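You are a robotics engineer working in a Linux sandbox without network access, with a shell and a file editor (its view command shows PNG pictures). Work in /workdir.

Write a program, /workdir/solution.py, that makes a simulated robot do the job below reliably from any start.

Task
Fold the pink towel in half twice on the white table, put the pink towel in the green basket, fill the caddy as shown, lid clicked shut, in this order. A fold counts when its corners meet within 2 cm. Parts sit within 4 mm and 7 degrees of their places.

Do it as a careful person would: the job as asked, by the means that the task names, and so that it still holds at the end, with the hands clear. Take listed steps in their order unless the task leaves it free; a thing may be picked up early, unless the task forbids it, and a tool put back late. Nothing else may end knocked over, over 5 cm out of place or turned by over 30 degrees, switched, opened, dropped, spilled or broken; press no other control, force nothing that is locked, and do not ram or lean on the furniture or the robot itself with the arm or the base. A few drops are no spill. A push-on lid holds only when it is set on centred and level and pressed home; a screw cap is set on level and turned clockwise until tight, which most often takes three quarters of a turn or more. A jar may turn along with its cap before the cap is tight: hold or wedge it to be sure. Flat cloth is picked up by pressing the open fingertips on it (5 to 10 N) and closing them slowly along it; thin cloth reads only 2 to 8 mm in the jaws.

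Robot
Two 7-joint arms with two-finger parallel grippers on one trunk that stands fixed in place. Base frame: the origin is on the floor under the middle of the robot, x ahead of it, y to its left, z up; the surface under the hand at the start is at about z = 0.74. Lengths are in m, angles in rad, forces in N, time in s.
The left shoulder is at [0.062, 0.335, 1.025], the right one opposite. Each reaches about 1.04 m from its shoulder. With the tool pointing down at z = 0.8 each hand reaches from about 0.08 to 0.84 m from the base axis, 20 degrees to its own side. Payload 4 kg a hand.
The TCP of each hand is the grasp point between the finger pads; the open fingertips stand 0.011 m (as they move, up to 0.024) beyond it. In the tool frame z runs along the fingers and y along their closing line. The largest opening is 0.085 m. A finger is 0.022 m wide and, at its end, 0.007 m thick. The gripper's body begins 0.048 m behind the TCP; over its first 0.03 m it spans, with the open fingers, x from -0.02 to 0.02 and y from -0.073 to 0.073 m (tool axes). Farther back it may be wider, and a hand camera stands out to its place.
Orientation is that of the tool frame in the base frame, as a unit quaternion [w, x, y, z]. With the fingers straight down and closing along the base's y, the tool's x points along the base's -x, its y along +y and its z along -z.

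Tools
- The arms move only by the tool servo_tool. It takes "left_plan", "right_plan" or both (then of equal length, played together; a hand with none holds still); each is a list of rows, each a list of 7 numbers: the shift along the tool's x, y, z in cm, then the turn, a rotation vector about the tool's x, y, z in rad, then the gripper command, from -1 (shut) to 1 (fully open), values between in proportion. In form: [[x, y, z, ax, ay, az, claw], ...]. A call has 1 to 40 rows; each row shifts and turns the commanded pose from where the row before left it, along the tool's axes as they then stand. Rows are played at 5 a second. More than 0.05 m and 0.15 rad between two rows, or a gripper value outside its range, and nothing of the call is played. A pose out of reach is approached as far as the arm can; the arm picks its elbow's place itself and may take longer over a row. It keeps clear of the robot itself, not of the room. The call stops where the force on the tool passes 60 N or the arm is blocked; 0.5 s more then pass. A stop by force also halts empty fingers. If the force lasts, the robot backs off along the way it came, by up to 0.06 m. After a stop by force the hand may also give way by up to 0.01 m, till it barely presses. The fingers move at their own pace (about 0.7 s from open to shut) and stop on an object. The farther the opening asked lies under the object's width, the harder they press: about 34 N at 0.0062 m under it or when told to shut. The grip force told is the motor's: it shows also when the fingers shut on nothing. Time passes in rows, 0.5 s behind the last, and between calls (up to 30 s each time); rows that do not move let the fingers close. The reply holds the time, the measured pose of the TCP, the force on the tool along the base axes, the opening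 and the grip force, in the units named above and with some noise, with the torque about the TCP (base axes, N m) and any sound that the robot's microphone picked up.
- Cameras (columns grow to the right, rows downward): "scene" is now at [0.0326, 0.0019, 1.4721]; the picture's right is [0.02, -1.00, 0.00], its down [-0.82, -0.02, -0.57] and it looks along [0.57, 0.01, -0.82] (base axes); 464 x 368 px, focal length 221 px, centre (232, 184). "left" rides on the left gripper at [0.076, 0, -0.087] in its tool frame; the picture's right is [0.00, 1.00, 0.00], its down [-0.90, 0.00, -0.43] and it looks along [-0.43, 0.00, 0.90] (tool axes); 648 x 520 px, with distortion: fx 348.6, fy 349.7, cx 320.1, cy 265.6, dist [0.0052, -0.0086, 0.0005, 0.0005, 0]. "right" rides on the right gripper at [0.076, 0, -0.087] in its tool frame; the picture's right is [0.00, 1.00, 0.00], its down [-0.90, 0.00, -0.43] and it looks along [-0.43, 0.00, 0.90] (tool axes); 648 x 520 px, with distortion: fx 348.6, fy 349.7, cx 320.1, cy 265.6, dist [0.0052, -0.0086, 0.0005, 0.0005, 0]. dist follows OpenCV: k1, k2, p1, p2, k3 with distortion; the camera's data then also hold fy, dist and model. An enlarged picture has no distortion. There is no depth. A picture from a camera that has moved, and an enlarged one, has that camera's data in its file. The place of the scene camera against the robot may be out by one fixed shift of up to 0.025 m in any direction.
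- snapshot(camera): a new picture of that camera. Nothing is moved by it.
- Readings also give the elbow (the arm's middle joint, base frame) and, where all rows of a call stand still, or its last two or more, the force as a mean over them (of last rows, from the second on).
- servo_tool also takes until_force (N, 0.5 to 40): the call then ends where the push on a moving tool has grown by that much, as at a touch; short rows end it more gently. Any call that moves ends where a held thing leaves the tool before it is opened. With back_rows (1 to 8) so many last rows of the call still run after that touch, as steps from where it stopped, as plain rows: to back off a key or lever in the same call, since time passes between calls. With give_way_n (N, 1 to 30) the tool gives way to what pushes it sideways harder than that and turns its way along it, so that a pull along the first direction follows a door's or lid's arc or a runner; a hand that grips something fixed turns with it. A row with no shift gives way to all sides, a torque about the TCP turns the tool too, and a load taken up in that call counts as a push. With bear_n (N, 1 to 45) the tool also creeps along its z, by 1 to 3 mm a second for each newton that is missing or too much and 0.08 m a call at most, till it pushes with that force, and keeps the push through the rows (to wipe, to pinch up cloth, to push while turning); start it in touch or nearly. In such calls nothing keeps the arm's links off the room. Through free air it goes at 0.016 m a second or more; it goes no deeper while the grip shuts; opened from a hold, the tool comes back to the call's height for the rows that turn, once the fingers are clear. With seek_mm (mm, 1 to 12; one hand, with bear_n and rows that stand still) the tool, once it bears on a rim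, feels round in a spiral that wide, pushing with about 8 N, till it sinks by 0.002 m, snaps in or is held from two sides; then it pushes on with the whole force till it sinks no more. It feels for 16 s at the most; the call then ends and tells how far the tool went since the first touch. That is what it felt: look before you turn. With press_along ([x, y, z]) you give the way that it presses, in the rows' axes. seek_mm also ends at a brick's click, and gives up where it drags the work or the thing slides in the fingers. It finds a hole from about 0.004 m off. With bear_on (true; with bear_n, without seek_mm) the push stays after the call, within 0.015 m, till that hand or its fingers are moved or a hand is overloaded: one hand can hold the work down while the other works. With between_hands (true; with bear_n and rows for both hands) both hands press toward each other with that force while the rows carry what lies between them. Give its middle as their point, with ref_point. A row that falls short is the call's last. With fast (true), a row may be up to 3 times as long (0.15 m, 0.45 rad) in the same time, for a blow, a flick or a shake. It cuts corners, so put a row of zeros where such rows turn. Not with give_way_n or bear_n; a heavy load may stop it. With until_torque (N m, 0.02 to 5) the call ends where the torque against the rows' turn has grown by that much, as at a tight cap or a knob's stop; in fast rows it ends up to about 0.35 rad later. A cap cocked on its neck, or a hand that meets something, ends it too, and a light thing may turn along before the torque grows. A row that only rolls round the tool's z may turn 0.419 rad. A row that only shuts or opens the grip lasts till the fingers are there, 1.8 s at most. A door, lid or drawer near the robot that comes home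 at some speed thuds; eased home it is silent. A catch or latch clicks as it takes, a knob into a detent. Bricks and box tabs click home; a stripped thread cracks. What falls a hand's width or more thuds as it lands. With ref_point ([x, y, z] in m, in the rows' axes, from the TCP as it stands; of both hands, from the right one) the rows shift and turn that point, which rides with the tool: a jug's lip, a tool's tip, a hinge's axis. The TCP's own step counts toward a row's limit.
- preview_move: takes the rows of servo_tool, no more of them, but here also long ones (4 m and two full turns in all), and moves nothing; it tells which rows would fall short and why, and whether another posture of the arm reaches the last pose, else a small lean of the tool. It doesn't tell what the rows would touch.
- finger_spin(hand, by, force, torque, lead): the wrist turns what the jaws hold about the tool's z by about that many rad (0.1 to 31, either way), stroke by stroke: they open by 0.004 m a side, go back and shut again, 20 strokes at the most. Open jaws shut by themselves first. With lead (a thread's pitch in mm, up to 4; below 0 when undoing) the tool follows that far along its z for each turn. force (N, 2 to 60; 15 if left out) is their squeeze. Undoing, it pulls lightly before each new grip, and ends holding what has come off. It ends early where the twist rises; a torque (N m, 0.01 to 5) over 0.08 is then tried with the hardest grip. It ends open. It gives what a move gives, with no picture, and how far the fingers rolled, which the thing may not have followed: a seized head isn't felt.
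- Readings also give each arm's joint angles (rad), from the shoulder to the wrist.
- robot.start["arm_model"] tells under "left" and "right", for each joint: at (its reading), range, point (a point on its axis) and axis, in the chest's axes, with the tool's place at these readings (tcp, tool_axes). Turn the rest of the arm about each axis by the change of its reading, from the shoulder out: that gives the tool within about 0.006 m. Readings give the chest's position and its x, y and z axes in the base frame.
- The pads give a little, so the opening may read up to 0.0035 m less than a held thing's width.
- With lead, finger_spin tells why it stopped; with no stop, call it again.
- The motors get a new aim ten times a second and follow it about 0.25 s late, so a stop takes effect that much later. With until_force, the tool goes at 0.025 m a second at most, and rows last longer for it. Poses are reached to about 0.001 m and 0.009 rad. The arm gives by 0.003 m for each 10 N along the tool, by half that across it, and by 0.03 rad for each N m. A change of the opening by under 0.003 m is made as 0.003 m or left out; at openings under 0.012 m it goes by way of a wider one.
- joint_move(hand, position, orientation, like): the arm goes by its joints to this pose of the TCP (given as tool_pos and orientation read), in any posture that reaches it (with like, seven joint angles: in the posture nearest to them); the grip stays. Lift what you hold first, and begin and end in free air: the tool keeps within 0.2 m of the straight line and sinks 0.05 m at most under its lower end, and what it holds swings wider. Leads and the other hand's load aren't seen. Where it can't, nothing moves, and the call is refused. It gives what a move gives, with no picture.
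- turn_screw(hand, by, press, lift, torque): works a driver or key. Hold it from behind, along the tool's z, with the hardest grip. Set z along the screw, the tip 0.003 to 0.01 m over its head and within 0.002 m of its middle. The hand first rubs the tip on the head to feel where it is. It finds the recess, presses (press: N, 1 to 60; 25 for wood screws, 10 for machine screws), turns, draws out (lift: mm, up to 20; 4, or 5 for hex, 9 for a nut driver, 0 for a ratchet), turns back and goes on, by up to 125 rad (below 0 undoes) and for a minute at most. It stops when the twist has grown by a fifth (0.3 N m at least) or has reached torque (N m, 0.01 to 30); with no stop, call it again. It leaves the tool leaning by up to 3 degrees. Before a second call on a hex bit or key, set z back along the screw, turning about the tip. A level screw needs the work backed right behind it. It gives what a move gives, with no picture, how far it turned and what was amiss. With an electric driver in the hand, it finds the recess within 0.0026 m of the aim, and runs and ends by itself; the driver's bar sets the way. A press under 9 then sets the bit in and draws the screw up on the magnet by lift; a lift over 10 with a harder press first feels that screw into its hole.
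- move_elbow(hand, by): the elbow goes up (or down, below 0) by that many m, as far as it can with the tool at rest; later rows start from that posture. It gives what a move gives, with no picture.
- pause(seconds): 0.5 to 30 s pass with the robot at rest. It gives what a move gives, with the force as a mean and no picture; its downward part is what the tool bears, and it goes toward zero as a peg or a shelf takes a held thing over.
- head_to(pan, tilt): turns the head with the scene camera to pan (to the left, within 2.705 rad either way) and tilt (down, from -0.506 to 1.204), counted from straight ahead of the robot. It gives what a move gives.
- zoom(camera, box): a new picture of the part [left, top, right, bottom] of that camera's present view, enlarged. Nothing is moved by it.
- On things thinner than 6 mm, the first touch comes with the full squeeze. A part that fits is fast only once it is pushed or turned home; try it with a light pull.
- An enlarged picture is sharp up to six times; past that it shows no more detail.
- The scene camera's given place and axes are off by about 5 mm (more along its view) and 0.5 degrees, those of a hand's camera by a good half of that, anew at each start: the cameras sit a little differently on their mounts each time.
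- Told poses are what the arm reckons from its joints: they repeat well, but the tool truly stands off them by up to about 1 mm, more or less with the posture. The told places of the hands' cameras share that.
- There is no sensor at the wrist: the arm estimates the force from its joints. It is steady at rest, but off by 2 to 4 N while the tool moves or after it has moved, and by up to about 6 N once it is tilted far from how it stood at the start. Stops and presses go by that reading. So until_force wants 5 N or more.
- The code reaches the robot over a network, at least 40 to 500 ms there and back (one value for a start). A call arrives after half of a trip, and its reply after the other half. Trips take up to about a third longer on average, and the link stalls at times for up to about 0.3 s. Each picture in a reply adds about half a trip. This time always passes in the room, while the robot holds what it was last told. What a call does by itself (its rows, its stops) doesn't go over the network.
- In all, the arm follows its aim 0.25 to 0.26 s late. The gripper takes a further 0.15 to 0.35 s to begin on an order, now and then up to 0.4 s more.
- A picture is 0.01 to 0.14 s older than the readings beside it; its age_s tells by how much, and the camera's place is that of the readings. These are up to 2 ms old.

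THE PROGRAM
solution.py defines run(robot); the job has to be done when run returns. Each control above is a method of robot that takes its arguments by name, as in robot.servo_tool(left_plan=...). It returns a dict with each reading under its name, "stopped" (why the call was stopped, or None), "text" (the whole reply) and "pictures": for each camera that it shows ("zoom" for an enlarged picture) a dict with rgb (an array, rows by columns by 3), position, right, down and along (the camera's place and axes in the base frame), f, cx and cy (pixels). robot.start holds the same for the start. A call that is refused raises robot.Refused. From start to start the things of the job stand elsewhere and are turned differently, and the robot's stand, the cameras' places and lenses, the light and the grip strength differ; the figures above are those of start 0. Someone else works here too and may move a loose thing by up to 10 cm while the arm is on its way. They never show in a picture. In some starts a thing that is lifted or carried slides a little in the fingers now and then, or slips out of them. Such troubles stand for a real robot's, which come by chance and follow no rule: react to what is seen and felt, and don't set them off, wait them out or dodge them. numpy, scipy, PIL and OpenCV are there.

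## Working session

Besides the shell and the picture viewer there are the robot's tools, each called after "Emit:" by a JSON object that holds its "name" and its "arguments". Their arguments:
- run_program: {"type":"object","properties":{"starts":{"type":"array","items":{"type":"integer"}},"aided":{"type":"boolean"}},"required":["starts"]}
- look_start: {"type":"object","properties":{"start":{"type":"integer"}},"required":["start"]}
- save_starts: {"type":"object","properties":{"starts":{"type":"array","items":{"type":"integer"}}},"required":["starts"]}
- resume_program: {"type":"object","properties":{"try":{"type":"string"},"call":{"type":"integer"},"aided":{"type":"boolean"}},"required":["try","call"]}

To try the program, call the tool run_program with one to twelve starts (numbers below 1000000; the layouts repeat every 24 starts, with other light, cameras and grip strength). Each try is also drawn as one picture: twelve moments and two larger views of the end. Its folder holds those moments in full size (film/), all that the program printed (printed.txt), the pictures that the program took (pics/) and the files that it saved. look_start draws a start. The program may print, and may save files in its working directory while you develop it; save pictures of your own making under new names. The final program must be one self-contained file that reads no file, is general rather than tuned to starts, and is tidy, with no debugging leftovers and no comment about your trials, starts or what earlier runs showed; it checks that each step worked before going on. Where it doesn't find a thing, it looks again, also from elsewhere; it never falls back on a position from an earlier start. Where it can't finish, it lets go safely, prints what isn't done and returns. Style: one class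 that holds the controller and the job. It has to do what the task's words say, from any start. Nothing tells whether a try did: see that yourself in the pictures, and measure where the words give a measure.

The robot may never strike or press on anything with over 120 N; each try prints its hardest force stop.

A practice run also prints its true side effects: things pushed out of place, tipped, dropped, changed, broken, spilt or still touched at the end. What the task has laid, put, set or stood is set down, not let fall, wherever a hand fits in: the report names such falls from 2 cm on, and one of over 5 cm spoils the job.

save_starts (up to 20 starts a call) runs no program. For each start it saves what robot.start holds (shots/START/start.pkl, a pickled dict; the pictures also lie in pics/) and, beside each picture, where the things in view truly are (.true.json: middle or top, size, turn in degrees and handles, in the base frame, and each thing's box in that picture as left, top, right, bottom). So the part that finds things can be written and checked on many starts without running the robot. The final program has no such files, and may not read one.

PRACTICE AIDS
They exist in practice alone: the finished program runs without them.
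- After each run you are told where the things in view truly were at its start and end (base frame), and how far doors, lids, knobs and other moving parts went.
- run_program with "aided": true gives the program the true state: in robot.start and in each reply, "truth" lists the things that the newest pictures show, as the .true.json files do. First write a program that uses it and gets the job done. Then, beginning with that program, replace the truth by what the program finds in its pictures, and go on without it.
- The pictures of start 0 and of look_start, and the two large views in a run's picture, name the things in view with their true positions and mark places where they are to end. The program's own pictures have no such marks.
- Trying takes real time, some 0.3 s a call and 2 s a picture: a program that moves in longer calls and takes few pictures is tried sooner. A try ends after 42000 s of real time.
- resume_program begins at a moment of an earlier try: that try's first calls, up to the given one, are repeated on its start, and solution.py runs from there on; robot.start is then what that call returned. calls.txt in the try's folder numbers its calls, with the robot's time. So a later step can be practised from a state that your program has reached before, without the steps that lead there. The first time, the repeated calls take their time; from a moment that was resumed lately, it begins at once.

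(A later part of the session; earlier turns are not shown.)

```bash
cd /workdir; cat src/e_towel.py
```

```text
    # ------------------------------------------------------------------ the towel

    def in_lane(self, ahead, aside=0.0):
        return np.array([self.lane.front + ahead, self.lane.middle[1] + aside])

    def see_towel(self, z=CLOTH_Z):
        """The towel's outline and corners in a new picture of the scene camera; it looks further afield if need be."""
        for half in (0.26, 0.5):
            self.view = self.overview(self.lane.middle, half)
            outline, corners = towel_in(self.view, self.lane.middle, half + 0.06, z)
            if outline is not None and area(outline) > 0.008 and np.abs(outline.mean(0) - self.lane.middle).max() < half:
                return outline, corners
        raise RuntimeError("the towel is not to be seen")

    def cloth_pose(self, hand, tips, inward, lean=0.15):
        """A waypoint of a hand that holds a corner, from which the cloth runs towards the heading inward."""
        return self.reaching(hand, tips, inward + self.facing[hand], lean * way(inward))

    def edge_poses(self, middle, z, span, inward=0.0, splay=math.pi / 4):
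        """Waypoints of both hands with an edge between them, from which the cloth runs towards the heading inward."""
        return {hand: self.cloth_pose(hand, at(middle + SIDE[hand] * span / 2 * across(way(inward)), z),
                                      inward - SIDE[hand] * max(splay, 0.4 * self.facing[hand])) for hand in HANDS}

    def holds(self, hand):
        return self.opening[hand] == 0 and self.gap(hand) > HELD_GAP

    def carry(self, waypoints, step=0.035):
        """Leads the hands that hold the towel through waypoints, each given by hand, and checks their hold."""
        stop = self.follow({hand: [waypoint[hand] for waypoint in waypoints] for hand in waypoints[0]}, step)
        if not all(self.holds(hand) for hand in waypoints[0]):
            raise RuntimeError("the towel slipped")
        if stop:
            raise RuntimeError(f"the towel could not be carried: {stop}")

    def let_go(self, *hands, width=0.05):
        """Opens the hands slowly, one after the other, and lifts them off the cloth."""
        for hand in hands:
            place = self.pose(hand)[0]
            self.follow({hand: [(place + 2e-4 * (1 + row) * UP, None, max(opening, self.gap(hand)))
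                                for row, opening in enumerate(np.arange(0.012, width + 0.001, 0.005))]}, rest=1)
        self.follow({hand: [(self.pose(hand)[0] + 0.06 * UP, None, None)] for hand in hands}, step=0.025)

    def astride(self, hand, corner, grab, height):
        """A waypoint with the open fingers on both sides of a corner, and where their tips are to meet the table."""
        lean = grab.leans[hand] * corner.inward
        yaw = heading(corner.inward) + self.facing[hand]
        axes = self.reaching(hand, at(corner.tip + grab.bite * corner.inward, TABLE_Z), yaw, lean, grab.width,
                             corner.inward)[1]
        tilt = axes[:2, 2] @ corner.inward
        tips = at(corner.tip + (grab.bite + 0.03 * max(tilt, 0)) * corner.inward, grab.depth + 0.011 * abs(tilt))
        if height:
            return self.reaching(hand, tips + height * UP, *yaw_and_lean(axes), grab.width)
        return tips - fingertip(grab.width) * axes[:, 2], axes, grab.width

    def seen_anew(self, hand, corner, z):
        """The corner as the hand's own camera shows it."""
        def unlike(other):
            return np.linalg.norm(other.tip - corner.tip) + 0.05 * np.linalg.norm(other.inward - corner.inward)

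        found = towel_in(self.picture(hand), corner.tip, 0.17, z)[1]
        if not found or min(map(unlike, found)) > 0.13:
            raise RuntimeError("the towel's corner is gone")
        return min(found, key=unlike)

    def gather(self, hands, grab):
        """Shuts the fingers slowly along the table; two hands draw together by what they gather of their edge."""
        starts, width = {hand: self.pose(hand) for hand in hands}, grab.width
        openings = [*np.arange(width - 0.005, 0.011, -0.005), 0.0, 0.0, 0.0]
        paths = {hand: [] for hand in hands}
        for hand, (place, axes) in starts.items():
            closer = grab.bite / 2 * unit((starts[OTHER[hand]][0] - place) * [1, 1, 0]) if len(hands) == 2 else np.zeros(3)
            for lagging, opening in zip([width, width] + openings, openings):
                back = (fingertip(lagging) - fingertip(width)) * axes[:, 2] + 1e-4 * len(paths[hand]) * axes[:, 0]
                paths[hand].append((place - back + grab.ease * UP + closer * (1 - opening / width), None, opening))
        for first in range(0, len(openings), 6):
            self.follow({hand: path[first:first + 6] for hand, path in paths.items()}, rest=2 * (first + 6 >= len(openings)))

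    def come_over(self, corners, grab):
        """Brings the hands over their corners from their own sides, so that the arms keep clear of each other."""
        for hand, corner in corners.items():
            place, axes, _ = self.astride(hand, corner, grab, 0.09)
            apart = 0.06 * unit(corner.tip - corners[OTHER[hand]].tip) if len(corners) == 2 else np.zeros(2)
            if hand == "right" and self.holds("left"):
                apart[1] -= np.clip(corner.tip[1] - self.lane.right - 0.1, 0, 0.15)
            self.swing(hand, place + at(apart, 0), axes)
            if apart[1] < -0.07:
                self.move(hand, place + at(apart, 0.03), axes)

    def take_corners(self, corners, grab, look=True):
        """Takes a corner of the towel in each of the given hands, with as many layers as the grab is meant for."""
        self.come_over(corners, grab)
        grab = SimpleNamespace(**vars(grab))
        for attempt in range(3):
            for glance in range(3):
                self.follow({hand: [self.astride(hand, corner, grab, 0.09)] for hand, corner in corners.items()})
                before = corners
                corners = {hand: self.seen_anew(hand, corner, grab.level) if look else corner
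                           for hand, corner in before.items()}
                errors = [corners[hand].tip - before[hand].tip for hand in corners]
                if look and attempt == glance == 0:
                    self.scene_errors += [self.scene_shift + error for error in errors if np.linalg.norm(error) < 0.04]
                    self.scene_shift = np.median(self.scene_errors or [self.scene_shift], axis=0)
                if np.linalg.norm(errors, axis=1).max() < 0.03:
                    break
            self.follow({hand: [self.astride(hand, corner, grab, 0.035)] for hand, corner in corners.items()})
            self.follow({hand: [self.astride(hand, corner, grab, 0)] for hand, corner in corners.items()},
                        step=0.005, until_force=grab.force)
            if all(self.tips(hand)[2] < grab.ceiling for hand in corners):
                self.gather(list(corners), grab)
            gaps = [self.gap(hand) for hand in corners]
            least, most = grab.gaps if attempt < 2 else (HELD_GAP, 0.03)
            if least < min(gaps) and max(gaps) < most:
                self.bite.update({hand: grab.bite for hand in corners})
                return
            self.let_go(*corners, width=grab.width)
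            if most < max(gaps) < 0.03:
                grab.ease += 0.003
            else:
                grab.ease, grab.bite, grab.width = grab.ease / 3, grab.bite + 0.004, min(grab.width + 0.008, 0.084)
        raise RuntimeError("the towel's corner could not be gripped")

    def lift_towel(self, hint=None):
        """Hangs the towel from the left hand, by its flattest corner at the front right or near a hinted place."""
        def doubt(corner):
            distance = corner.tip.sum() if hint is None else np.linalg.norm(corner.tip - hint)
            return corner.flaw / 0.0007 + abs(corner.angle - 1.54) / 0.2 + distance / 0.06

        tried = []
        for attempt in range(5):
            self.park(*HANDS)
            outline, corners = self.see_towel()
            corners = [corner for corner in corners if all(math.dist(corner.tip, tip) > 0.03 for tip in tried)]
            try:
                if attempt >= 2 or not corners:
                    corner = SimpleNamespace(tip=outline.mean(0) + [0, GRABS["top"].bite], inward=way(-math.pi / 2))
                    return self.lift_by(corner, GRABS["top"], outline.mean(0), look=False)
                corner = min(corners, key=doubt)
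                tried.append(corner.tip)
                return self.lift_by(corner, GRABS["first"], outline.mean(0))
            except RuntimeError as setback:
                print("Trying again:", setback)
                self.hands_free()
        raise RuntimeError("the towel could not be lifted")

    def lift_by(self, corner, grab, middle, look=True):
        grab = SimpleNamespace(**vars(grab))
        self.facing["left"] = math.pi * (abs(self.roll("left", at(corner.tip, 0.8), tool_axes(heading(corner.inward)))) > 2.55)
        while grab.bite < 0.05 and (corner.tip + grab.bite * corner.inward)[1] < self.lane.right + 0.02:
            grab.bite += 0.005
        self.take_corners({"left": corner}, grab, look)
        self.hang_aside(middle)

    def hang_aside(self, middle):
        """Lifts the towel over its middle, and then out of the right hand's way."""
        tips, inward = self.tips("left"), yaw_and_lean(self.pose("left")[1])[0] - self.facing["left"]
        self.carry([{"left": self.cloth_pose("left", place, angle, 0.0)} for place, angle in (
            (at(tips[:2] + 0.3 * (middle - tips[:2]), max(tips[2], 0.87)), inward), (at(middle, 1.08), inward),
            (at(self.in_lane(0.08, 0.05), 1.19), -math.pi / 2), (at(self.in_lane(0.08, 0.22), 1.19), -math.pi / 2))],
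            0.045)

    def trail(self, length):
        """Drags the towel, which hangs down that far, to the left over the table; gives its outline and its corners."""
        self.park("right")
        self.carry([{"left": self.cloth_pose("left", at(self.in_lane(0.12, aside * length - 0.11), TABLE_Z + up * length),
                                             -math.pi / 2, 0.0)}
                    for aside, up in ((0, 1.09), (0, 1), (0.27, 0.89), (0.89, 0.47))], 0.04)
        return self.see_towel()

    def opposite_corner(self, other_end):
        """Lays out the corner opposite the one by which the towel hangs; while it hangs by none, takes its other end."""
        for _ in range(5):
            outline, corners = self.trail(HANGING_LENGTH)
            corners = sorted((corner for corner in corners if corner.angle < 2.0 and corner.tip[1] < self.lane.middle[1] + 0.1),
                             key=lambda corner: corner.tip[1])
            lengths = [math.dist(at(corner.tip, CLOTH_Z), self.tips("left")) + self.bite["left"] for corner in corners]
            if lengths and lengths[0] > max([0.36] + [length + 0.03 for length in lengths[1:]]) and not other_end:
                return corners[0]
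            end, other_end = outline[np.argmin(outline[:, 1])], False
            if end[1] > self.lane.middle[1] + 0.04:
                length = math.dist(at(end, CLOTH_Z), self.tips("left")) + 0.03
                self.hang_aside(self.in_lane(0.12, 0.1))
                outline = self.trail(length)[0]
                end = outline[np.argmin(outline[:, 1])]
            self.carry([{"left": self.cloth_pose("left", at(self.tips("left")[:2] + [0, 0.03], 0.795), -math.pi / 2, 0.0)}])
            self.let_go("left")
            self.lift_towel(end)
        raise RuntimeError("the towel's opposite corner does not lie free")

    def hang_anew(self):
        """After a setback, hangs the towel from the left hand again; a folded one by its top layer's corner."""
        if self.holds("right") or self.tips("right")[2] < TRAVEL_Z:
            self.follow({"right": [(None, None, max(0.04, self.gap("right")))]}, rest=2)
            self.shift("right", [-0.01, -0.05, 0.06], step=0.025)
        self.park("right")
        corner, self.stack = self.stack, None
        if self.holds("left"):
            self.hang_aside(self.in_lane(0.12))
        elif corner is not None:
            self.lift_by(corner, GRABS["top"], corner.tip + 0.1 * corner.inward, look=False)
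        else:
            self.lift_towel()

    def spread_out(self, opposite):
        """From the towel hanging by one corner, by way of a triangle, to the towel lying open."""
        self.facing["right"] = 0.0
        self.take_corners({"right": opposite}, GRABS["single"])
        span = np.linalg.norm(TOWEL) - sum(self.bite.values()) - 0.004
        self.carry([self.edge_poses(self.in_lane(ahead, span / 2 - 0.15), z, share * span, splay=math.pi / 2)
                    for ahead, z, share in ((0.11, 0.88, 0.82), (0.08, 0.99, 0.9), (-0.01, 0.975, 1), (0.01, 0.94, 1),
                                            (0.24, 0.8, 1), (0.26, 0.79, 1))])
        hand, corner = self.upper_corner()
        self.let_go(hand)
        self.facing[hand] = 0.0
        self.take_corners({hand: corner}, GRABS["single"])
        self.hang_and_lay()

    def upper_corner(self):
        """The free corner of the triangle's upper flap, and the hand at the end of its long edge."""
        found = []
        for corner, hand in itertools.product(self.see_towel()[1], HANDS):
            edge = self.tips(hand)[:2] - corner.tip
            lengths = [np.linalg.norm(self.tips(end)[:2] - corner.tip) + self.bite[end] for end in (hand, OTHER[hand])]
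            if np.abs(lengths - TOWEL + 0.015).sum() < 0.07:
                found.append((crease(self.view, corner.tip + 0.35 * edge, corner.tip + 0.65 * edge), hand, corner))
        if not found:
            raise RuntimeError("the towel did not open into a triangle")
        return max(found, key=lambda candidate: candidate[0])[1:]

    def span(self):
        """How far apart the hands are when a short edge is straight between them."""
        return TOWEL[1] - 0.72 * sum(self.bite.values()) - 0.011

    def hang_and_lay(self):
        """Lifts the towel by the short edge between the hands and lays it down till it lies flat and free.

        Drawn away from the robot it shows its other edge; drawn back, the edge between the hands lies flat too.
        """
        def through(*stations):
            return [self.edge_poses(self.in_lane(ahead), z, self.span()) for ahead, z in stations]

        for _ in range(3):
            left, right = (self.tips(hand)[:2] for hand in HANDS)
            middle, inward = (left + right) / 2, heading(left - right) - math.pi / 2
            start = min(np.linalg.norm(left - right), self.span())
            self.carry([self.edge_poses(middle + 0.02 * way(inward), 0.83, start, inward),
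                        self.edge_poses((middle + self.in_lane(0.15)) / 2, 0.96, start, inward / 2)]
                       + through((0.12, 1.11), (-0.03, 1.11), (-0.02, 1.07), (0.285, 0.835)))
            left, right = self.near_corners()
            if left is not None and (left.tip[0] + right.tip[0]) / 2 < self.in_lane(0.085)[0]:
                break
        else:
            raise RuntimeError("the towel does not come to lie flat")
        self.carry(through((0.2, 0.97), (0.22, 1.1), (0.35, 1.1)))
        self.call("pause", seconds=1.0)
        self.carry(through((0.345, 1.07), (0.22, 0.985), (0.05, 0.83), (0.0, 0.768)), 0.03)
        self.let_go("right", "left")

    def near_corners(self):
        """The left and the right corner of the open towel's near edge, if that lies flat."""
        corners = self.see_towel()[1]
        left, right = (min((corner for corner in corners if abs(corner.angle - math.pi / 2) < 0.35
                            and corner.inward @ way(-SIDE[hand] * math.pi / 4) > 0.8),
                           key=lambda corner: corner.tip[0], default=None) for hand in HANDS)
        if left is None or right is None or abs(math.dist(left.tip, right.tip) - TOWEL[1]) > 0.025:
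            return None, None
        return left, right

    def rectangle(self, middle, shape):
        """The corners of the towel, which has to lie as a rectangle of that shape; counter-clockwise from the near left.

        It takes two pictures with the hand turned differently, so that the way its camera sits cancels out.
        """
        self.park("right")
        found, turns = [], []
        for yaw in (0.4, -math.pi / 2):
            picture = self.look("left", at(middle + [0.2 * shape.size[0], 0], shape.level), 0.16 + 0.7 * max(shape.size), yaw)
            fit, difference = rectangle_in(picture, middle, shape.size, shape.level)
            if difference > shape.slack:
                raise RuntimeError("the towel does not lie as an even rectangle")
            middle = fit[:2]
            found.append(fit)
            turns.append(np.exp(1j * yaw_and_lean(self.pose("left")[1])[0]))
        places = np.array(found)[:, :2] @ [1, 1j]
        middle = (places[0] * turns[1] - places[1] * turns[0]) / (turns[1] - turns[0])
        return placed(standing([middle.real, middle.imag], 0, np.mean(found, 0)[2]),
                      np.array([[-1, 1, 0], [-1, -1, 0], [1, -1, 0], [1, 1, 0]]) * at(shape.size / 2, 0))[:, :2]

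    def fold(self, plan, corners):
        """Pinches the towel along its middle, lifts it so that both halves hang, and lays these down on each other.

        The fingers point along the table while the ends come down, so that no layer falls behind round a bend.
        """
        upper, lower = (corners[list(numbers)].mean(0) for numbers in plan.meeting)
        drag, middle = heading(lower - upper), corners.mean(0)
        middle = middle + (((upper + lower) / 2 - middle) @ way(drag) - plan.lead) * way(drag)
        self.facing, self.stack = {hand: 0.0 for hand in HANDS}, None
        self.take_corners({hand: SimpleNamespace(tip=middle + aside * across(way(drag)), inward=way(drag + facing))
                           for hand, (aside, facing) in plan.hands.items()}, GRABS[plan.grab], look=False)
        self.carry([self.crease_poses(plan, at(middle, z), drag, 0.0) for z in (0.8, 0.78 + plan.hanging)], 0.02)
        self.lay_down(plan)
        starts = {hand: self.pose(hand) for hand in plan.hands}
        self.follow({hand: [(place + 0.008 * plan.leans[-1] * UP, None, self.gap(hand) + 0.022),
                            (place + 0.008 * plan.leans[-1] * UP + 1e-4 * UP, None, None),
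                            (place + 0.008 * plan.leans[-1] * UP + 2e-4 * UP, None, None),
                            (place - 0.05 * axes[:, 2], None, None)] for hand, (place, axes) in starts.items()}, step=0.01)
        return self.rectangle(self.in_lane(*plan.end) - 0.45 * plan.hanging * way(plan.drag), plan.shape)

    def crease_poses(self, plan, middle, drag, lean):
        """Waypoints of the hands that hold a crease; their fingers trail by lean, or by as much as both arms allow."""
        options = []
        for lean in np.arange(lean, -0.51, -0.05):
            poses = {}
            for hand, (aside, facing) in plan.hands.items():
                axes = tool_axes(drag + facing, -lean * way(drag))
                poses[hand] = middle + at(aside * across(way(drag)), 0) - fingertip(0) * axes[:, 2], axes, 0.0
            options.append((max(self.posture(hand, *pose[:2])[1] for hand, pose in poses.items()), poses))
            if options[-1][0] <= 0:
                return poses
        yaws = {hand: drag + facing for hand, (_, facing) in plan.hands.items()}
        return {hand: self.reaching(hand, middle + at(aside * across(way(drag)), 0), yaws[hand]) for hand, (aside, _) in plan.hands.items()}

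    def lay_down(self, plan):
        end, length = self.in_lane(*plan.end), plan.hanging
        path = [self.crease_poses(plan, at(end - back * length * way(plan.drag), 0.755 + up * length), plan.drag, lean)
                for (back, up), lean in zip(((1.48, 1.12), (1.42, 0.97), (0.97, 0.77), (0.58, 0.45), (0.2, 0.13), (0, 0)), plan.leans)]
        self.carry(path[:1], 0.02)
        self.call("pause", seconds=1.0)
        self.carry(path[1:], 0.02)

    def corner_view(self, corner):
        """A picture from straight above a corner of the folded towel."""
        place, axes, _ = self.reaching("left", at(corner.tip + [0, 0.075], 0.86), -math.pi / 2, opening=FULL_OPENING)
        self.swing("left", place, axes, FULL_OPENING)
        self.move("left", place, axes)
        return self.picture("left")

    def check_corners(self, corner, limit):
        """Finds the folded towel's open corner near a place, and checks that its layers meet there."""
        for _ in range(2):
            picture, before = self.corner_view(corner), corner.tip
            for reach in (0.045, 0.015):
                ahead, over = way(heading(corner.inward) + math.pi / 4), way(heading(corner.inward) + 3 * math.pi / 4)
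                left = border(picture, corner.tip + 0.01 * ahead, corner.tip + 0.13 * ahead, reach, 0.753)
                near = border(picture, corner.tip - 0.1 * over, corner.tip - 0.01 * over, reach, 0.753)
                if left is None or near is None:
                    raise RuntimeError("the folded towel's edges are not to be seen")
                ways = unit(left[1] - left[0]), unit(near[0] - near[1])
                along = np.linalg.solve(np.column_stack([ways[0], -ways[1]]), near[0] - left[0])[0]
                corner = SimpleNamespace(tip=left[0] + along * ways[0], inward=unit(ways[0] + ways[1]))
            if math.dist(corner.tip, before) < 0.02:
                break
        self.stack = corner
        return corner

    def fold_and_stow(self):
        """Folds the towel twice and lays it into the basket; after any setback it is hung up and spread out again."""
        self.lift_towel()
        self.move_caddy()
        unopened = 0
        for attempt in range(10):
            try:
                if attempt:
                    self.hang_anew()
                unopened += 1
                self.spread_out(self.opposite_corner(other_end=unopened % 3 == 0))
                unopened = 0
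                return self.fold_twice()
            except (RuntimeError, self.robot.Refused) as setback:
                print("Starting again with the towel:", setback)
        raise RuntimeError("the towel is not folded")

    def fold_twice(self):
        corners = self.rectangle(self.in_lane(0.16), OPEN)
        for plan in FOLDS:
            corners = self.fold(plan, corners)
            self.stack = corner_at(corners, 2)
        corner = self.check_corners(self.stack, 0.02)
        self.find_basket(self.basket[0])
        self.check_corners(self.put_in_basket(corner), 0.02)

    def put_in_basket(self, corner):
        """Carries the folded towel by its four corners and lays it into the basket; gives where these then lie."""
        middle, _, yaw = self.basket
        self.facing["left"], self.stack = math.pi, None
        self.take_corners({"left": corner}, GRABS["stack"], look=False)
        tips, inward = self.tips("left"), yaw + 0.75 * math.pi
        end = placed(standing(middle, 0, yaw), [0.075, -0.06, 0])[:2] + self.bite["left"] * way(inward)
        self.carry([{"left": self.reaching("left", at(place, z), angle + math.pi)} for place, z, angle in (
            (tips[:2], 0.8, heading(corner.inward)), (tips[:2] + 0.04 * corner.inward, 0.95, inward),
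            (end + 0.11 * way(inward), 0.95, inward), (end + 0.11 * way(inward), 0.9, inward),
            (end + 0.02 * way(inward), 0.8, inward), (end, tips[2] + 0.006, inward))], 0.025)
        self.let_go("left", width=GRABS["stack"].width)
        return SimpleNamespace(tip=end - self.bite["left"] * way(inward), inward=way(inward))
```

```bash
cd /workdir; cat src/b4_cloth.py src/c_motion.py src/d_look.py src/g_whole.py
```

```text
def patches(picture, colour, middle, half, z, cell=0.001):
    """The outlines of a colour's patches on a level, largest first, each with whether its points are true edges."""
    grid = lattice(middle, half, cell)
    mask = cv2.GaussianBlur(laid_out(picture, tint(picture, colour), grid, z), (0, 0), 0.001 / cell) > 0.5
    seen = cv2.erode(np.uint8(laid_out(picture, picture["open"], grid, z) > 0.99), np.ones((5, 5)), borderValue=0)
    disc = cv2.getStructuringElement(cv2.MORPH_ELLIPSE, (int(0.004 / cell) | 1,) * 2)
    mask = cv2.morphologyEx(cv2.morphologyEx(np.uint8(mask), cv2.MORPH_CLOSE, disc), cv2.MORPH_OPEN, disc)
    rings = sorted(cv2.findContours(mask, cv2.RETR_EXTERNAL, cv2.CHAIN_APPROX_NONE)[0], key=cv2.contourArea, reverse=True)
    return [(grid[ring[:, 0, 1], ring[:, 0, 0]], seen[ring[:, 0, 1], ring[:, 0, 0]] > 0)
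            for ring in rings if cv2.contourArea(ring) * cell ** 2 > 0.001]


def area(outline):
    return cv2.contourArea(np.float32(outline))


def bounding_box(outline):
    """The middle of the smallest rectangle round an outline, its size along about x and about y, and its yaw."""
    corners = cv2.boxPoints(cv2.minAreaRect(np.float32(outline * 1000))) / 1000
    yaw = wrap(heading(corners[1] - corners[0]), math.pi / 2)
    return corners.mean(0).astype(float), np.ptp(corners @ turn([0, 0, yaw])[:2, :2], axis=0), yaw


def corners_of(outline, seen, arm=0.036):
    """An outline's outer corners: the tip, the way inward, the angle, and how far its sides are from straight."""
    run = np.concatenate([[0], np.cumsum(np.linalg.norm(np.diff(outline[::3], axis=0), axis=1))])
    along = np.arange(0, run[-1], 0.002)
    points = np.column_stack([np.interp(along, run, values) for values in outline[::3].T])
    seen = np.interp(along, run, seen[::3]) > 0.99
    count = int(arm / 0.002)
    before, after = np.roll(points, count, 0) - points, np.roll(points, -count, 0) - points
    sense = np.sign(cv2.contourArea(np.float32(points), True))
    angles = np.arctan2(sense * (after[:, 0] * before[:, 1] - after[:, 1] * before[:, 0]),
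                        np.sum(before * after, 1)) % (2 * math.pi)
    found = []
    for i in np.flatnonzero((angles <= ndimage.minimum_filter1d(angles, count | 1, mode="wrap")) & (angles < 2.4)):
        if not seen[(i + np.arange(-count * 2 // 3, count * 2 // 3)) % len(points)].all():
            continue
        sides = [points[(i + k * np.arange(3, count + 1)) % len(points)] for k in (-1, 1)]
        middles = [side.mean(0) for side in sides]
        ways = [np.linalg.svd(side - middle)[2][0] for side, middle in zip(sides, middles)]
        ways = [line * np.sign(line @ (middle - points[i])) for line, middle in zip(ways, middles)]
        tip = middles[0] + ways[0] * np.linalg.lstsq(np.column_stack([ways[0], -ways[1]]), middles[1] - middles[0],
                                                     rcond=None)[0][0]
        blunt = np.linalg.norm(tip - points[i])
        found.append(SimpleNamespace(
            tip=points[i] + unit(tip - points[i]) * min(blunt, 0.004), inward=unit(ways[0] + ways[1]),
            angle=math.acos(np.clip(ways[0] @ ways[1], -1, 1)),
            flaw=max(np.std((side - middle) @ across(line)) for side, middle, line in zip(sides, middles, ways))
            + 0.2 * max(blunt - 0.004, 0)))
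    return found


def towel_in(picture, middle, half, z=CLOTH_Z):
    """The towel's outline near a place and its corners."""
    found = patches(picture, "pink", middle, half, z)
    found = [patch for patch in found if area(patch[0]) > 0.2 * area(found[0][0])]
    return (found[0][0] if found else None), [corner for patch in found for corner in corners_of(*patch)]


def crease(picture, start, end):
    """How plainly a line shows on the cloth between two places, as the edge of an upper layer does."""
    side = across(unit(end - start))
    strip = np.linspace(start, end, 30)[:, None] + np.arange(-0.02, 0.02, 0.001)[:, None] * side
    light = laid_out(picture, np.log(picture["smooth"].mean(2) + 20), strip, CLOTH_Z + 0.005)
    cloth = ndimage.minimum_filter1d(laid_out(picture, tint(picture, "pink"), strip, CLOTH_Z + 0.005), 7) > 0.5
    return np.median(np.max(cloth * ndimage.gaussian_filter(light, (1, 1.2), order=(0, 2)), 1))


def border(picture, start, end, reach, z):
    """The towel's straight edge near the line from start to end, with the cloth on its right: two points, or None."""
    along = unit(end - start)
    points = []
    for outline, seen in patches(picture, "pink", (start + end) / 2, math.dist(start, end) / 2 + reach + 0.02, z):
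        tangents = (np.roll(outline, 4, 0) - np.roll(outline, -4, 0)) * np.sign(cv2.contourArea(np.float32(outline), True))
        share, aside = (outline - start) @ along / math.dist(start, end), (outline - start) @ across(along)
        keep = seen & (np.abs(share - 0.5) < 0.5) & (np.abs(aside) < reach)
        points += list(np.column_stack([share, aside])[keep & (tangents @ along > 0.85 * np.linalg.norm(tangents, axis=1))])
    if len(points) < 20:
        return None
    share, aside = np.transpose(points)
    fit = optimize.least_squares(lambda ends: np.append(np.interp(share, [0, 1], ends) - aside, 0.05 * np.diff(ends)),
                                 [np.median(aside)] * 2, loss="cauchy", f_scale=0.002)
    return np.array([start, end]) + np.outer(fit.x, across(along))


def rectangle_in(picture, near, size, z):
    """The middle and yaw of a rectangle of that size, fitted mainly to the towel's far part; and how far the two differ."""
    def outside(values, points):
        return (np.abs((points - values[:2]) @ turn([0, 0, values[2]])[:2, :2]) - size / 2).max(-1)

    found = patches(picture, "pink", near, 0.3, z)
    if not found:
        raise RuntimeError("the towel is not to be seen")
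    middle, _, yaw = bounding_box(found[0][0])
    values, points = [*middle, yaw], found[0][0][found[0][1]]
    weights = np.where((points - middle) @ way(yaw) > 0.1 * size[0], 1, 0.05)
    for scale in (0.01, 0.002):
        values = optimize.least_squares(lambda values: np.sqrt(weights * np.log1p((outside(values, points) / scale) ** 2)),
                                        values).x
    grid = lattice(middle, size.max(), 0.002)
    seen, inside = laid_out(picture, picture["open"], grid, z) > 0.99, outside(values, grid) < 0
    cloth = laid_out(picture, tint(picture, "pink"), grid, z) > 0.5
    return values, np.sum(seen & (cloth ^ inside)) / np.sum(seen & inside)


def corner_at(corners, number):
    return SimpleNamespace(tip=corners[number], inward=unit(sum(unit(corners[number - k] - corners[number]) for k in (1, 3))))


def columns(points):
    """Points, thinned out, with those that lie under them."""
    points = np.unique(np.round(points / 0.002), axis=0) * 0.002
    points = points[np.append(np.diff(points[:, :2], axis=0).any(1), True)]
    return np.vstack([points - drop * UP for drop in np.arange(0, points[:, 2].max() - TABLE_Z, 0.015)])


def room(place, axes, opening, points):
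    """How far the gripper in a pose, with its camera and wrist, is from points."""
    x, y, z = ((points - place) @ axes).T
    inner, tip = opening / 2, fingertip(opening)
    tiers = [(-0.0115, 0.0115, inner + 0.0145, tip), (-0.014, 0.014, inner + 0.03, tip - 0.04),
             (-0.02, 0.02, inner + 0.04, -0.048), (-0.04, 0.1, 0.04, -0.07), (-0.07, 0.09, 0.05, -0.12)]
    return min(np.maximum.reduce([back - x, x - front, np.abs(y) - side, z - end]).min()
               for back, front, side, end in tiers)


class Job:
    """The controller of both arms and the job that they do. A step that didn't work raises RuntimeError."""

    def __init__(self, robot):
        self.robot = robot
        self.state = dict(robot.start)
        self.opening = {hand: FULL_OPENING for hand in HANDS}
        self.shoulder = {hand: np.array([0.06, 0.33 * SIDE[hand], self.state["chest position"][2]]) for hand in HANDS}
        self.mount = {hand: np.zeros(6) for hand in HANDS}
        self.scene = self.view = prepared(robot.start["pictures"]["scene"])
        self.scene_shift, self.scene_errors = np.zeros(2), []
        self.basket = self.tray = self.caddy = self.lane = self.caddy_spot = self.stack = None
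        self.loose, self.filled, self.heard = {}, [], ""
        self.facing = {hand: 0.0 for hand in HANDS}
        self.bite = {hand: 0.0 for hand in HANDS}

    # ------------------------------------------------------------------ motion

    def call(self, name, **arguments):
        reply = getattr(self.robot, name)(**arguments)
        self.state.update(reply)
        self.heard += str(reply.get("heard", ""))
        return reply

    def pose(self, hand):
        w, x, y, z = self.state[hand + "_orientation"]
        return np.array(self.state[hand + "_tool_pos"]), Rotation.from_quat([x, y, z, w]).as_matrix()

    def gap(self, hand):
        return self.state[hand + "_opening"]

    def tips(self, hand):
        return placed(self.pose(hand), [0, 0, fingertip(self.gap(hand))])

    def posture(self, hand, place, axes):
        """The joint angles that come nearest to a pose with the elbow up, and how far it is out of reach."""
        wrist = place - WRIST_TO_TCP * axes[:, 2] - self.shoulder[hand]
        span, outward = np.linalg.norm(wrist), unit(wrist[:2])
        bend = math.acos(np.clip((span ** 2 - UPPER_ARM ** 2 - FOREARM ** 2) / (2 * UPPER_ARM * FOREARM), -1, 1))
        lift = math.acos(wrist[2] / span) - math.atan2(FOREARM * math.sin(bend), UPPER_ARM + FOREARM * math.cos(bend))
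        forearm = at(outward * math.sin(lift + bend), math.cos(lift + bend))
        yaw, lean = yaw_and_lean(axes)
        angles = [-SIDE[hand] * heading(wrist), lift, 0.0, bend, 0.0, math.pi - lift - bend - lean @ outward,
                  -SIDE[hand] * wrap(yaw - heading(wrist))]
        return angles, max(span - WRIST_SPAN[1], WRIST_SPAN[0] - span,
                           0.2 * (math.acos(forearm @ axes[:, 2]) - WRIST_BEND))

    def roll(self, hand, place, axes):
        """How far the last joint is from the middle of its range in a pose."""
        return -SIDE[hand] * self.posture(hand, place, axes)[0][6]

    def reaching(self, hand, tips, yaw, lean=(0.0, 0.0), opening=0.0, along=None):
        """A waypoint with the fingertips at a place, leant no more than the arm needs to get there."""
        along = unit((tips - self.shoulder[hand])[:2]) if along is None else along
        options = []
        for extra in sorted(np.arange(-0.8, 0.81, 0.025), key=abs):
            axes = tool_axes(yaw, lean + extra * along)
            place = tips - fingertip(opening) * axes[:, 2]
            options.append((self.posture(hand, place, axes)[1], (place, axes, opening)))
            if options[-1][0] <= 0:
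                break
        return min(options, key=lambda option: option[0])[1]

    def leg(self, hand, start, goal, roll):
        """Poses between two poses, as a function of 0..1, turning the way that the wrist allows."""
        (yaw0, lean0), (yaw1, lean1) = yaw_and_lean(start[1]), yaw_and_lean(goal[1])
        swing = wrap(yaw1 - yaw0)
        end_roll = roll + swing + wrap(self.roll(hand, *goal) - self.roll(hand, *start) - swing)
        if abs(end_roll) > math.pi and abs(swing) > 0.5:
            swing -= math.copysign(2 * math.pi, end_roll)
            end_roll = wrap(end_roll)

        def between(s):
            return (start[0] + s * (goal[0] - start[0]), tool_axes(yaw0 + s * swing, lean0 + s * (lean1 - lean0)))

        return between, math.hypot(swing, np.linalg.norm(lean1 - lean0)), end_roll

    def rows(self, paths, step):
        """Each hand's servo rows through its waypoints, the waypoint that each row is bound for, and the last places."""
        plans, bound = {hand: [] for hand in paths}, []
        now = {hand: (*self.pose(hand), self.opening[hand]) for hand in paths}
        roll = {hand: -SIDE[hand] * self.state[hand + "_joint angles"][6] for hand in paths}
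        for number, waypoints in enumerate(zip(*paths.values())):
            legs, count = {}, 1
            for hand, waypoint in zip(paths, waypoints):
                goal = [old if new is None else new for old, new in zip(now[hand], waypoint)]
                between, angle, roll[hand] = self.leg(hand, now[hand][:2], goal[:2], roll[hand])
                count = max(count, math.ceil(np.linalg.norm(goal[0] - now[hand][0]) / step), math.ceil(angle / 0.14))
                legs[hand] = between, now[hand][2], goal[2]
                now[hand] = goal
            bound += [number] * count
            for hand, (between, first, last) in legs.items():
                for i in range(count):
                    (place, axes), (next_place, next_axes) = between(i / count), between((i + 1) / count)
                    plans[hand].append([*(100 * axes.T @ (next_place - place)), *turn_vector(axes.T @ next_axes),
                                        claw(first + (last - first) * (i + 1) / count)])
        return plans, bound, {hand: goal[0] for hand, goal in now.items()}

    def follow(self, paths, step=0.04, rest=0, resumes=6, **options):
        """Leads the hands through their waypoints (place, axes, opening; None keeps a value); tells of a stop.

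        A stop for a thing that left the tool doesn't count while the fingers still have something between them.
        """
        plans, bound, ends = self.rows(paths, step)
        for plan in plans.values():
            plan += [[0.0] * 6 + plan[-1][6:]] * rest
        for first in range(0, len(bound) + rest, 40):
            part = {hand: np.array(plan[first:first + 40]).tolist() for hand, plan in plans.items()}
            reply = self.call("servo_tool", **{hand + "_plan": plan for hand, plan in part.items()}, **options)
            row = re.search(r"row (\d+)", reply["stopped"] or "")
            row = max(int(row[1]) - 1, 0) if row else -1
            for hand, plan in part.items():
                self.opening[hand] = (plan[min(row, len(plan) - 1)][6] + 1) / 2 * FULL_OPENING
            if reply["stopped"] or "out of reach" in reply["text"]:
                break
        if resumes and "left the tool" in (reply["stopped"] or "") and min(map(self.gap, paths)) > HELD_GAP:
            number = bound[min(first + max(row, 0), len(bound) - 1)]
            return self.follow({hand: path[number:] for hand, path in paths.items()}, step, rest, resumes - 1, **options)
        short = any(np.linalg.norm(self.pose(hand)[0] - ends[hand]) > 0.025 for hand in paths)
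        if "left" in paths:
            self.tuck_elbow("left")
        return reply["stopped"] or ("a hand fell short" if short else None)

    def tuck_elbow(self, hand):
        """Brings an elbow that has wandered outward back up."""
        wrist = placed(self.pose(hand), [0, 0, -WRIST_TO_TCP]) - self.shoulder[hand]
        elbow = np.array(self.state[hand + "_elbow"]) - self.shoulder[hand]
        if SIDE[hand] * elbow[:2] @ across(unit(wrist[:2])) > 0.04 and SIDE[hand] * elbow[1] > 0.01:
            self.call("move_elbow", hand=hand, by=0.05)

    def move(self, hand, place=None, axes=None, opening=None, **options):
        return self.follow({hand: [(place, axes, opening)]}, **options)

    def shift(self, hand, by, **options):
        return self.move(hand, self.pose(hand)[0] + by, **options)

    def rise(self, *hands):
        """Takes the hands straight up to the height at which they travel."""
        if any(self.tips(hand)[2] < TRAVEL_Z - 0.02 for hand in hands):
            self.follow({hand: [self.reaching(hand, at(self.tips(hand), max(self.tips(hand)[2], TRAVEL_Z)),
                                              *yaw_and_lean(self.pose(hand)[1]), self.opening[hand])]
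                         for hand in hands}, step=0.048)

    def swing(self, hand, place, axes, opening=None):
        """Takes an empty hand up and by its joints over a pose, which also puts its elbow up."""
        self.rise(hand)
        tips = place + fingertip(self.opening[hand]) * axes[:, 2]
        place, axes, _ = self.reaching(hand, at(tips, max(tips[2], TRAVEL_Z)), *yaw_and_lean(axes), self.opening[hand])
        x, y, z, w = Rotation.from_matrix(axes).as_quat()
        try:
            self.call("joint_move", hand=hand, position=place.tolist(), orientation=[float(v) for v in (w, x, y, z)],
                      like=[float(v) for v in self.posture(hand, place, axes)[0]])
        except self.robot.Refused:
            self.move(hand, place, axes)
        if opening is not None and abs(opening - self.opening[hand]) > 0.001:
            self.move(hand, opening=opening)

    def park(self, *hands):
        """Takes empty hands out of the scene camera's view of the table's middle."""
        self.rise(*hands)
        for hand in hands:
            aside = -0.33 if hand == "right" else 0.3 if self.basket is None else np.clip(self.basket[0][1], 0.25, 0.5)
            if np.linalg.norm(self.pose(hand)[0] - [0.38, aside, 1.08]) > 0.02:
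                self.swing(hand, np.array([0.38, aside, 1.08]), tool_axes(0))

    # ------------------------------------------------------------------ looking

    def picture(self, hand):
        """A new picture of a hand's camera, in which the fingers count as hiding."""
        picture = prepared(remounted(self.call("snapshot", camera=hand)["pictures"][hand], self.mount[hand]))
        return hidden(picture, [placed(self.pose(hand), body) for body in fingers(self.gap(hand))], 5)

    def look(self, hand, target, distance, yaw, pitch=0.25):
        """A picture of a place from above, which shows it just over the fingers."""
        axes = tool_axes(yaw, pitch * way(yaw))
        tips = target - axes @ (CAMERA_PLACE + distance * np.array([-0.3, 0, 0.954]) - [0, 0, fingertip(FULL_OPENING)])
        place, axes, opening = self.reaching(hand, tips, yaw, pitch * way(yaw), FULL_OPENING)
        self.swing(hand, place, axes, opening)
        if np.linalg.norm(place - self.pose(hand)[0]) > 0.01:
            self.move(hand, place, axes)
        return self.picture(hand)

    def turn_head(self, target):
        sight = at(target, TABLE_Z) - self.scene["position"]
        self.call("head_to", pan=heading(sight), tilt=min(math.atan2(-sight[2], np.linalg.norm(sight[:2])), 1.2))
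        self.scene = prepared(self.call("snapshot", camera="scene")["pictures"]["scene"])

    def overview(self, middle, half):
        """An enlarged picture of the scene camera round a place on the table."""
        target = at(middle - self.scene_shift, TABLE_Z)
        size = np.array(self.scene["open"].shape[::-1])
        reach = size * min(self.scene["f"] * half / np.linalg.norm(target - self.scene["position"]) / size[1], 0.5)
        centre = np.clip(project(self.scene, [target])[0], reach, size - reach)
        zoom = self.call("zoom", camera="scene", box=[*map(float, centre - reach), *map(float, centre + reach)])
        picture = prepared(zoom["pictures"]["zoom"])
        return {**picture, "position": picture["position"] + at(self.scene_shift, 0)}

    def sight(self, colour, middle, half, least):
        """About where the largest patch of a colour lies; the head turns further till it sees one, then a hand looks."""
        for aside in (0.0, 0.3, -0.3, None):
            if aside is None:
                picture = self.look("left" if middle[1] > 0.1 else "right", at(middle, TABLE_Z), 0.5, 0.0)
            else:
                self.turn_head(middle + [0, aside])
                picture = self.overview(middle, max(half))
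            found = patches(picture, colour, middle, half, TABLE_Z + 0.02, 0.003)
            if found and area(found[0][0]) > least:
                return bounding_box(found[0][0])[0]
        raise RuntimeError(f"nothing {colour} is to be seen on the table")

    def find_basket(self, near):
        """Notes the middle, size and yaw of the basket's rim."""
        for yaw in (0.0, -0.7, 0.7, 0.0):
            found = patches(self.look("left", at(near, RIM_Z), 0.4, yaw), "green", near, 0.3, RIM_Z, 0.002)
            if found:
                near, size, _ = self.basket = bounding_box(found[0][0])
                if size.min() > 0.19 and found[0][1].mean() > 0.8:
                    return
        raise RuntimeError("the green basket is not to be found")

    def find_parts(self, keys, near, half):
        """Notes where parts stand near a place, looking from more sides while one is missing."""
        pictures, missing = [], list(keys)
        for yaws in ((0.0, 1.2), (-1.2,), (0.6,)):
            pictures += [self.look("right", at(near, TRAY_Z + 0.03), 0.4, yaw) for yaw in yaws]
            for key in list(missing):
                pose, belief = find_part(PARTS[key], pictures, near, half)
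                if belief > 0.25:
                    self.loose[key] = (pose[0], self.tray[1]) if self.tray and PARTS[key].nestle else pose
                    missing.remove(key)
            if not missing:
                break
        return missing

    def survey(self):
        """Finds the basket, the tray and the parts, and the lane between them in which the towel is folded."""
        self.park(*HANDS)
        near = self.sight("green", np.array([0.5, 0.25]), (0.3, 0.6), 0.01)
        dish = self.sight("blue", near - [0.04, 0.6], (0.15, 0.4), 0.0012)
        self.find_basket(near)
        if "dish" in self.find_parts(PARTS, dish + [0.095, -0.02], (0.17, 0.24)):
            raise RuntimeError("the soap dish is not to be found")
        yaw = wrap(heading(self.loose["dish"][1][:, 0]) + math.pi / 2, math.pi) - math.pi / 2
        self.tray = standing(placed(standing(self.loose["dish"][0], 0, yaw), at(-DISH_ON_TRAY, 0)), TABLE_Z, yaw)
        self.mark_lane()
        self.caddy_spot = np.array([max(self.lane.front + 0.07, 0.41), self.tray[0][1] - 0.34])
        self.turn_head(self.lane.middle)

    def mark_lane(self):
        middle, size, yaw = self.basket
        rim = placed(standing(middle, 0, yaw), block((-size[0] / 2, size[0] / 2), [-size[1] / 2], [0]))
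        edge = placed(self.tray, block([-TRAY[0] / 2], (-TRAY[1] / 2, TRAY[1] / 6), [0]))
        left, right = rim[:, 1].min(), edge[:, 1].max()
        front = max(middle[0] - size[0] / 2, 0.29)
        self.lane = SimpleNamespace(left=left, right=right, front=front,
                                    middle=np.array([front + 0.15, max(left - 0.2, (left + right) / 2 - 0.012)]))

    # ------------------------------------------------------------------ the whole job

    def hands_free(self):
        """Lowers whatever a hand still holds till it rests, lets go and takes the hands up."""
        for hand in HANDS:
            if self.holds(hand):
                self.shift(hand, (CLOTH_Z + 0.02 - self.tips(hand)[2]) * UP, step=0.005, until_force=8)
            if self.opening[hand] == 0:
                self.move(hand, opening=min(self.gap(hand) + 0.03, FULL_OPENING), rest=1)
        self.rise(*HANDS)

    def do_towel(self, todo):
        slid = self.clear_lane()
        try:
            self.fold_and_stow()
            del todo[:2]
        finally:
            self.hands_free()
            if slid > 0.03:
                self.slide_basket(-slid)

    def work(self):
        todo = ["fold the towel", "put the towel in the basket"] + [f"set in the {part.name}" for part in PARTS.values()]
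        try:
            self.survey()
            self.do_towel(todo)
            self.park("left")
            self.measure_caddy()
            self.find_parts(PARTS, self.tray[0][:2], (0.2, 0.26))
            for key in PARTS:
                self.fill(key)
                del todo[0]
        except (RuntimeError, self.robot.Refused) as failure:
            print(f"Stopped, because {failure}. Not done: {', '.join(todo)}.")
        self.hands_free()
```

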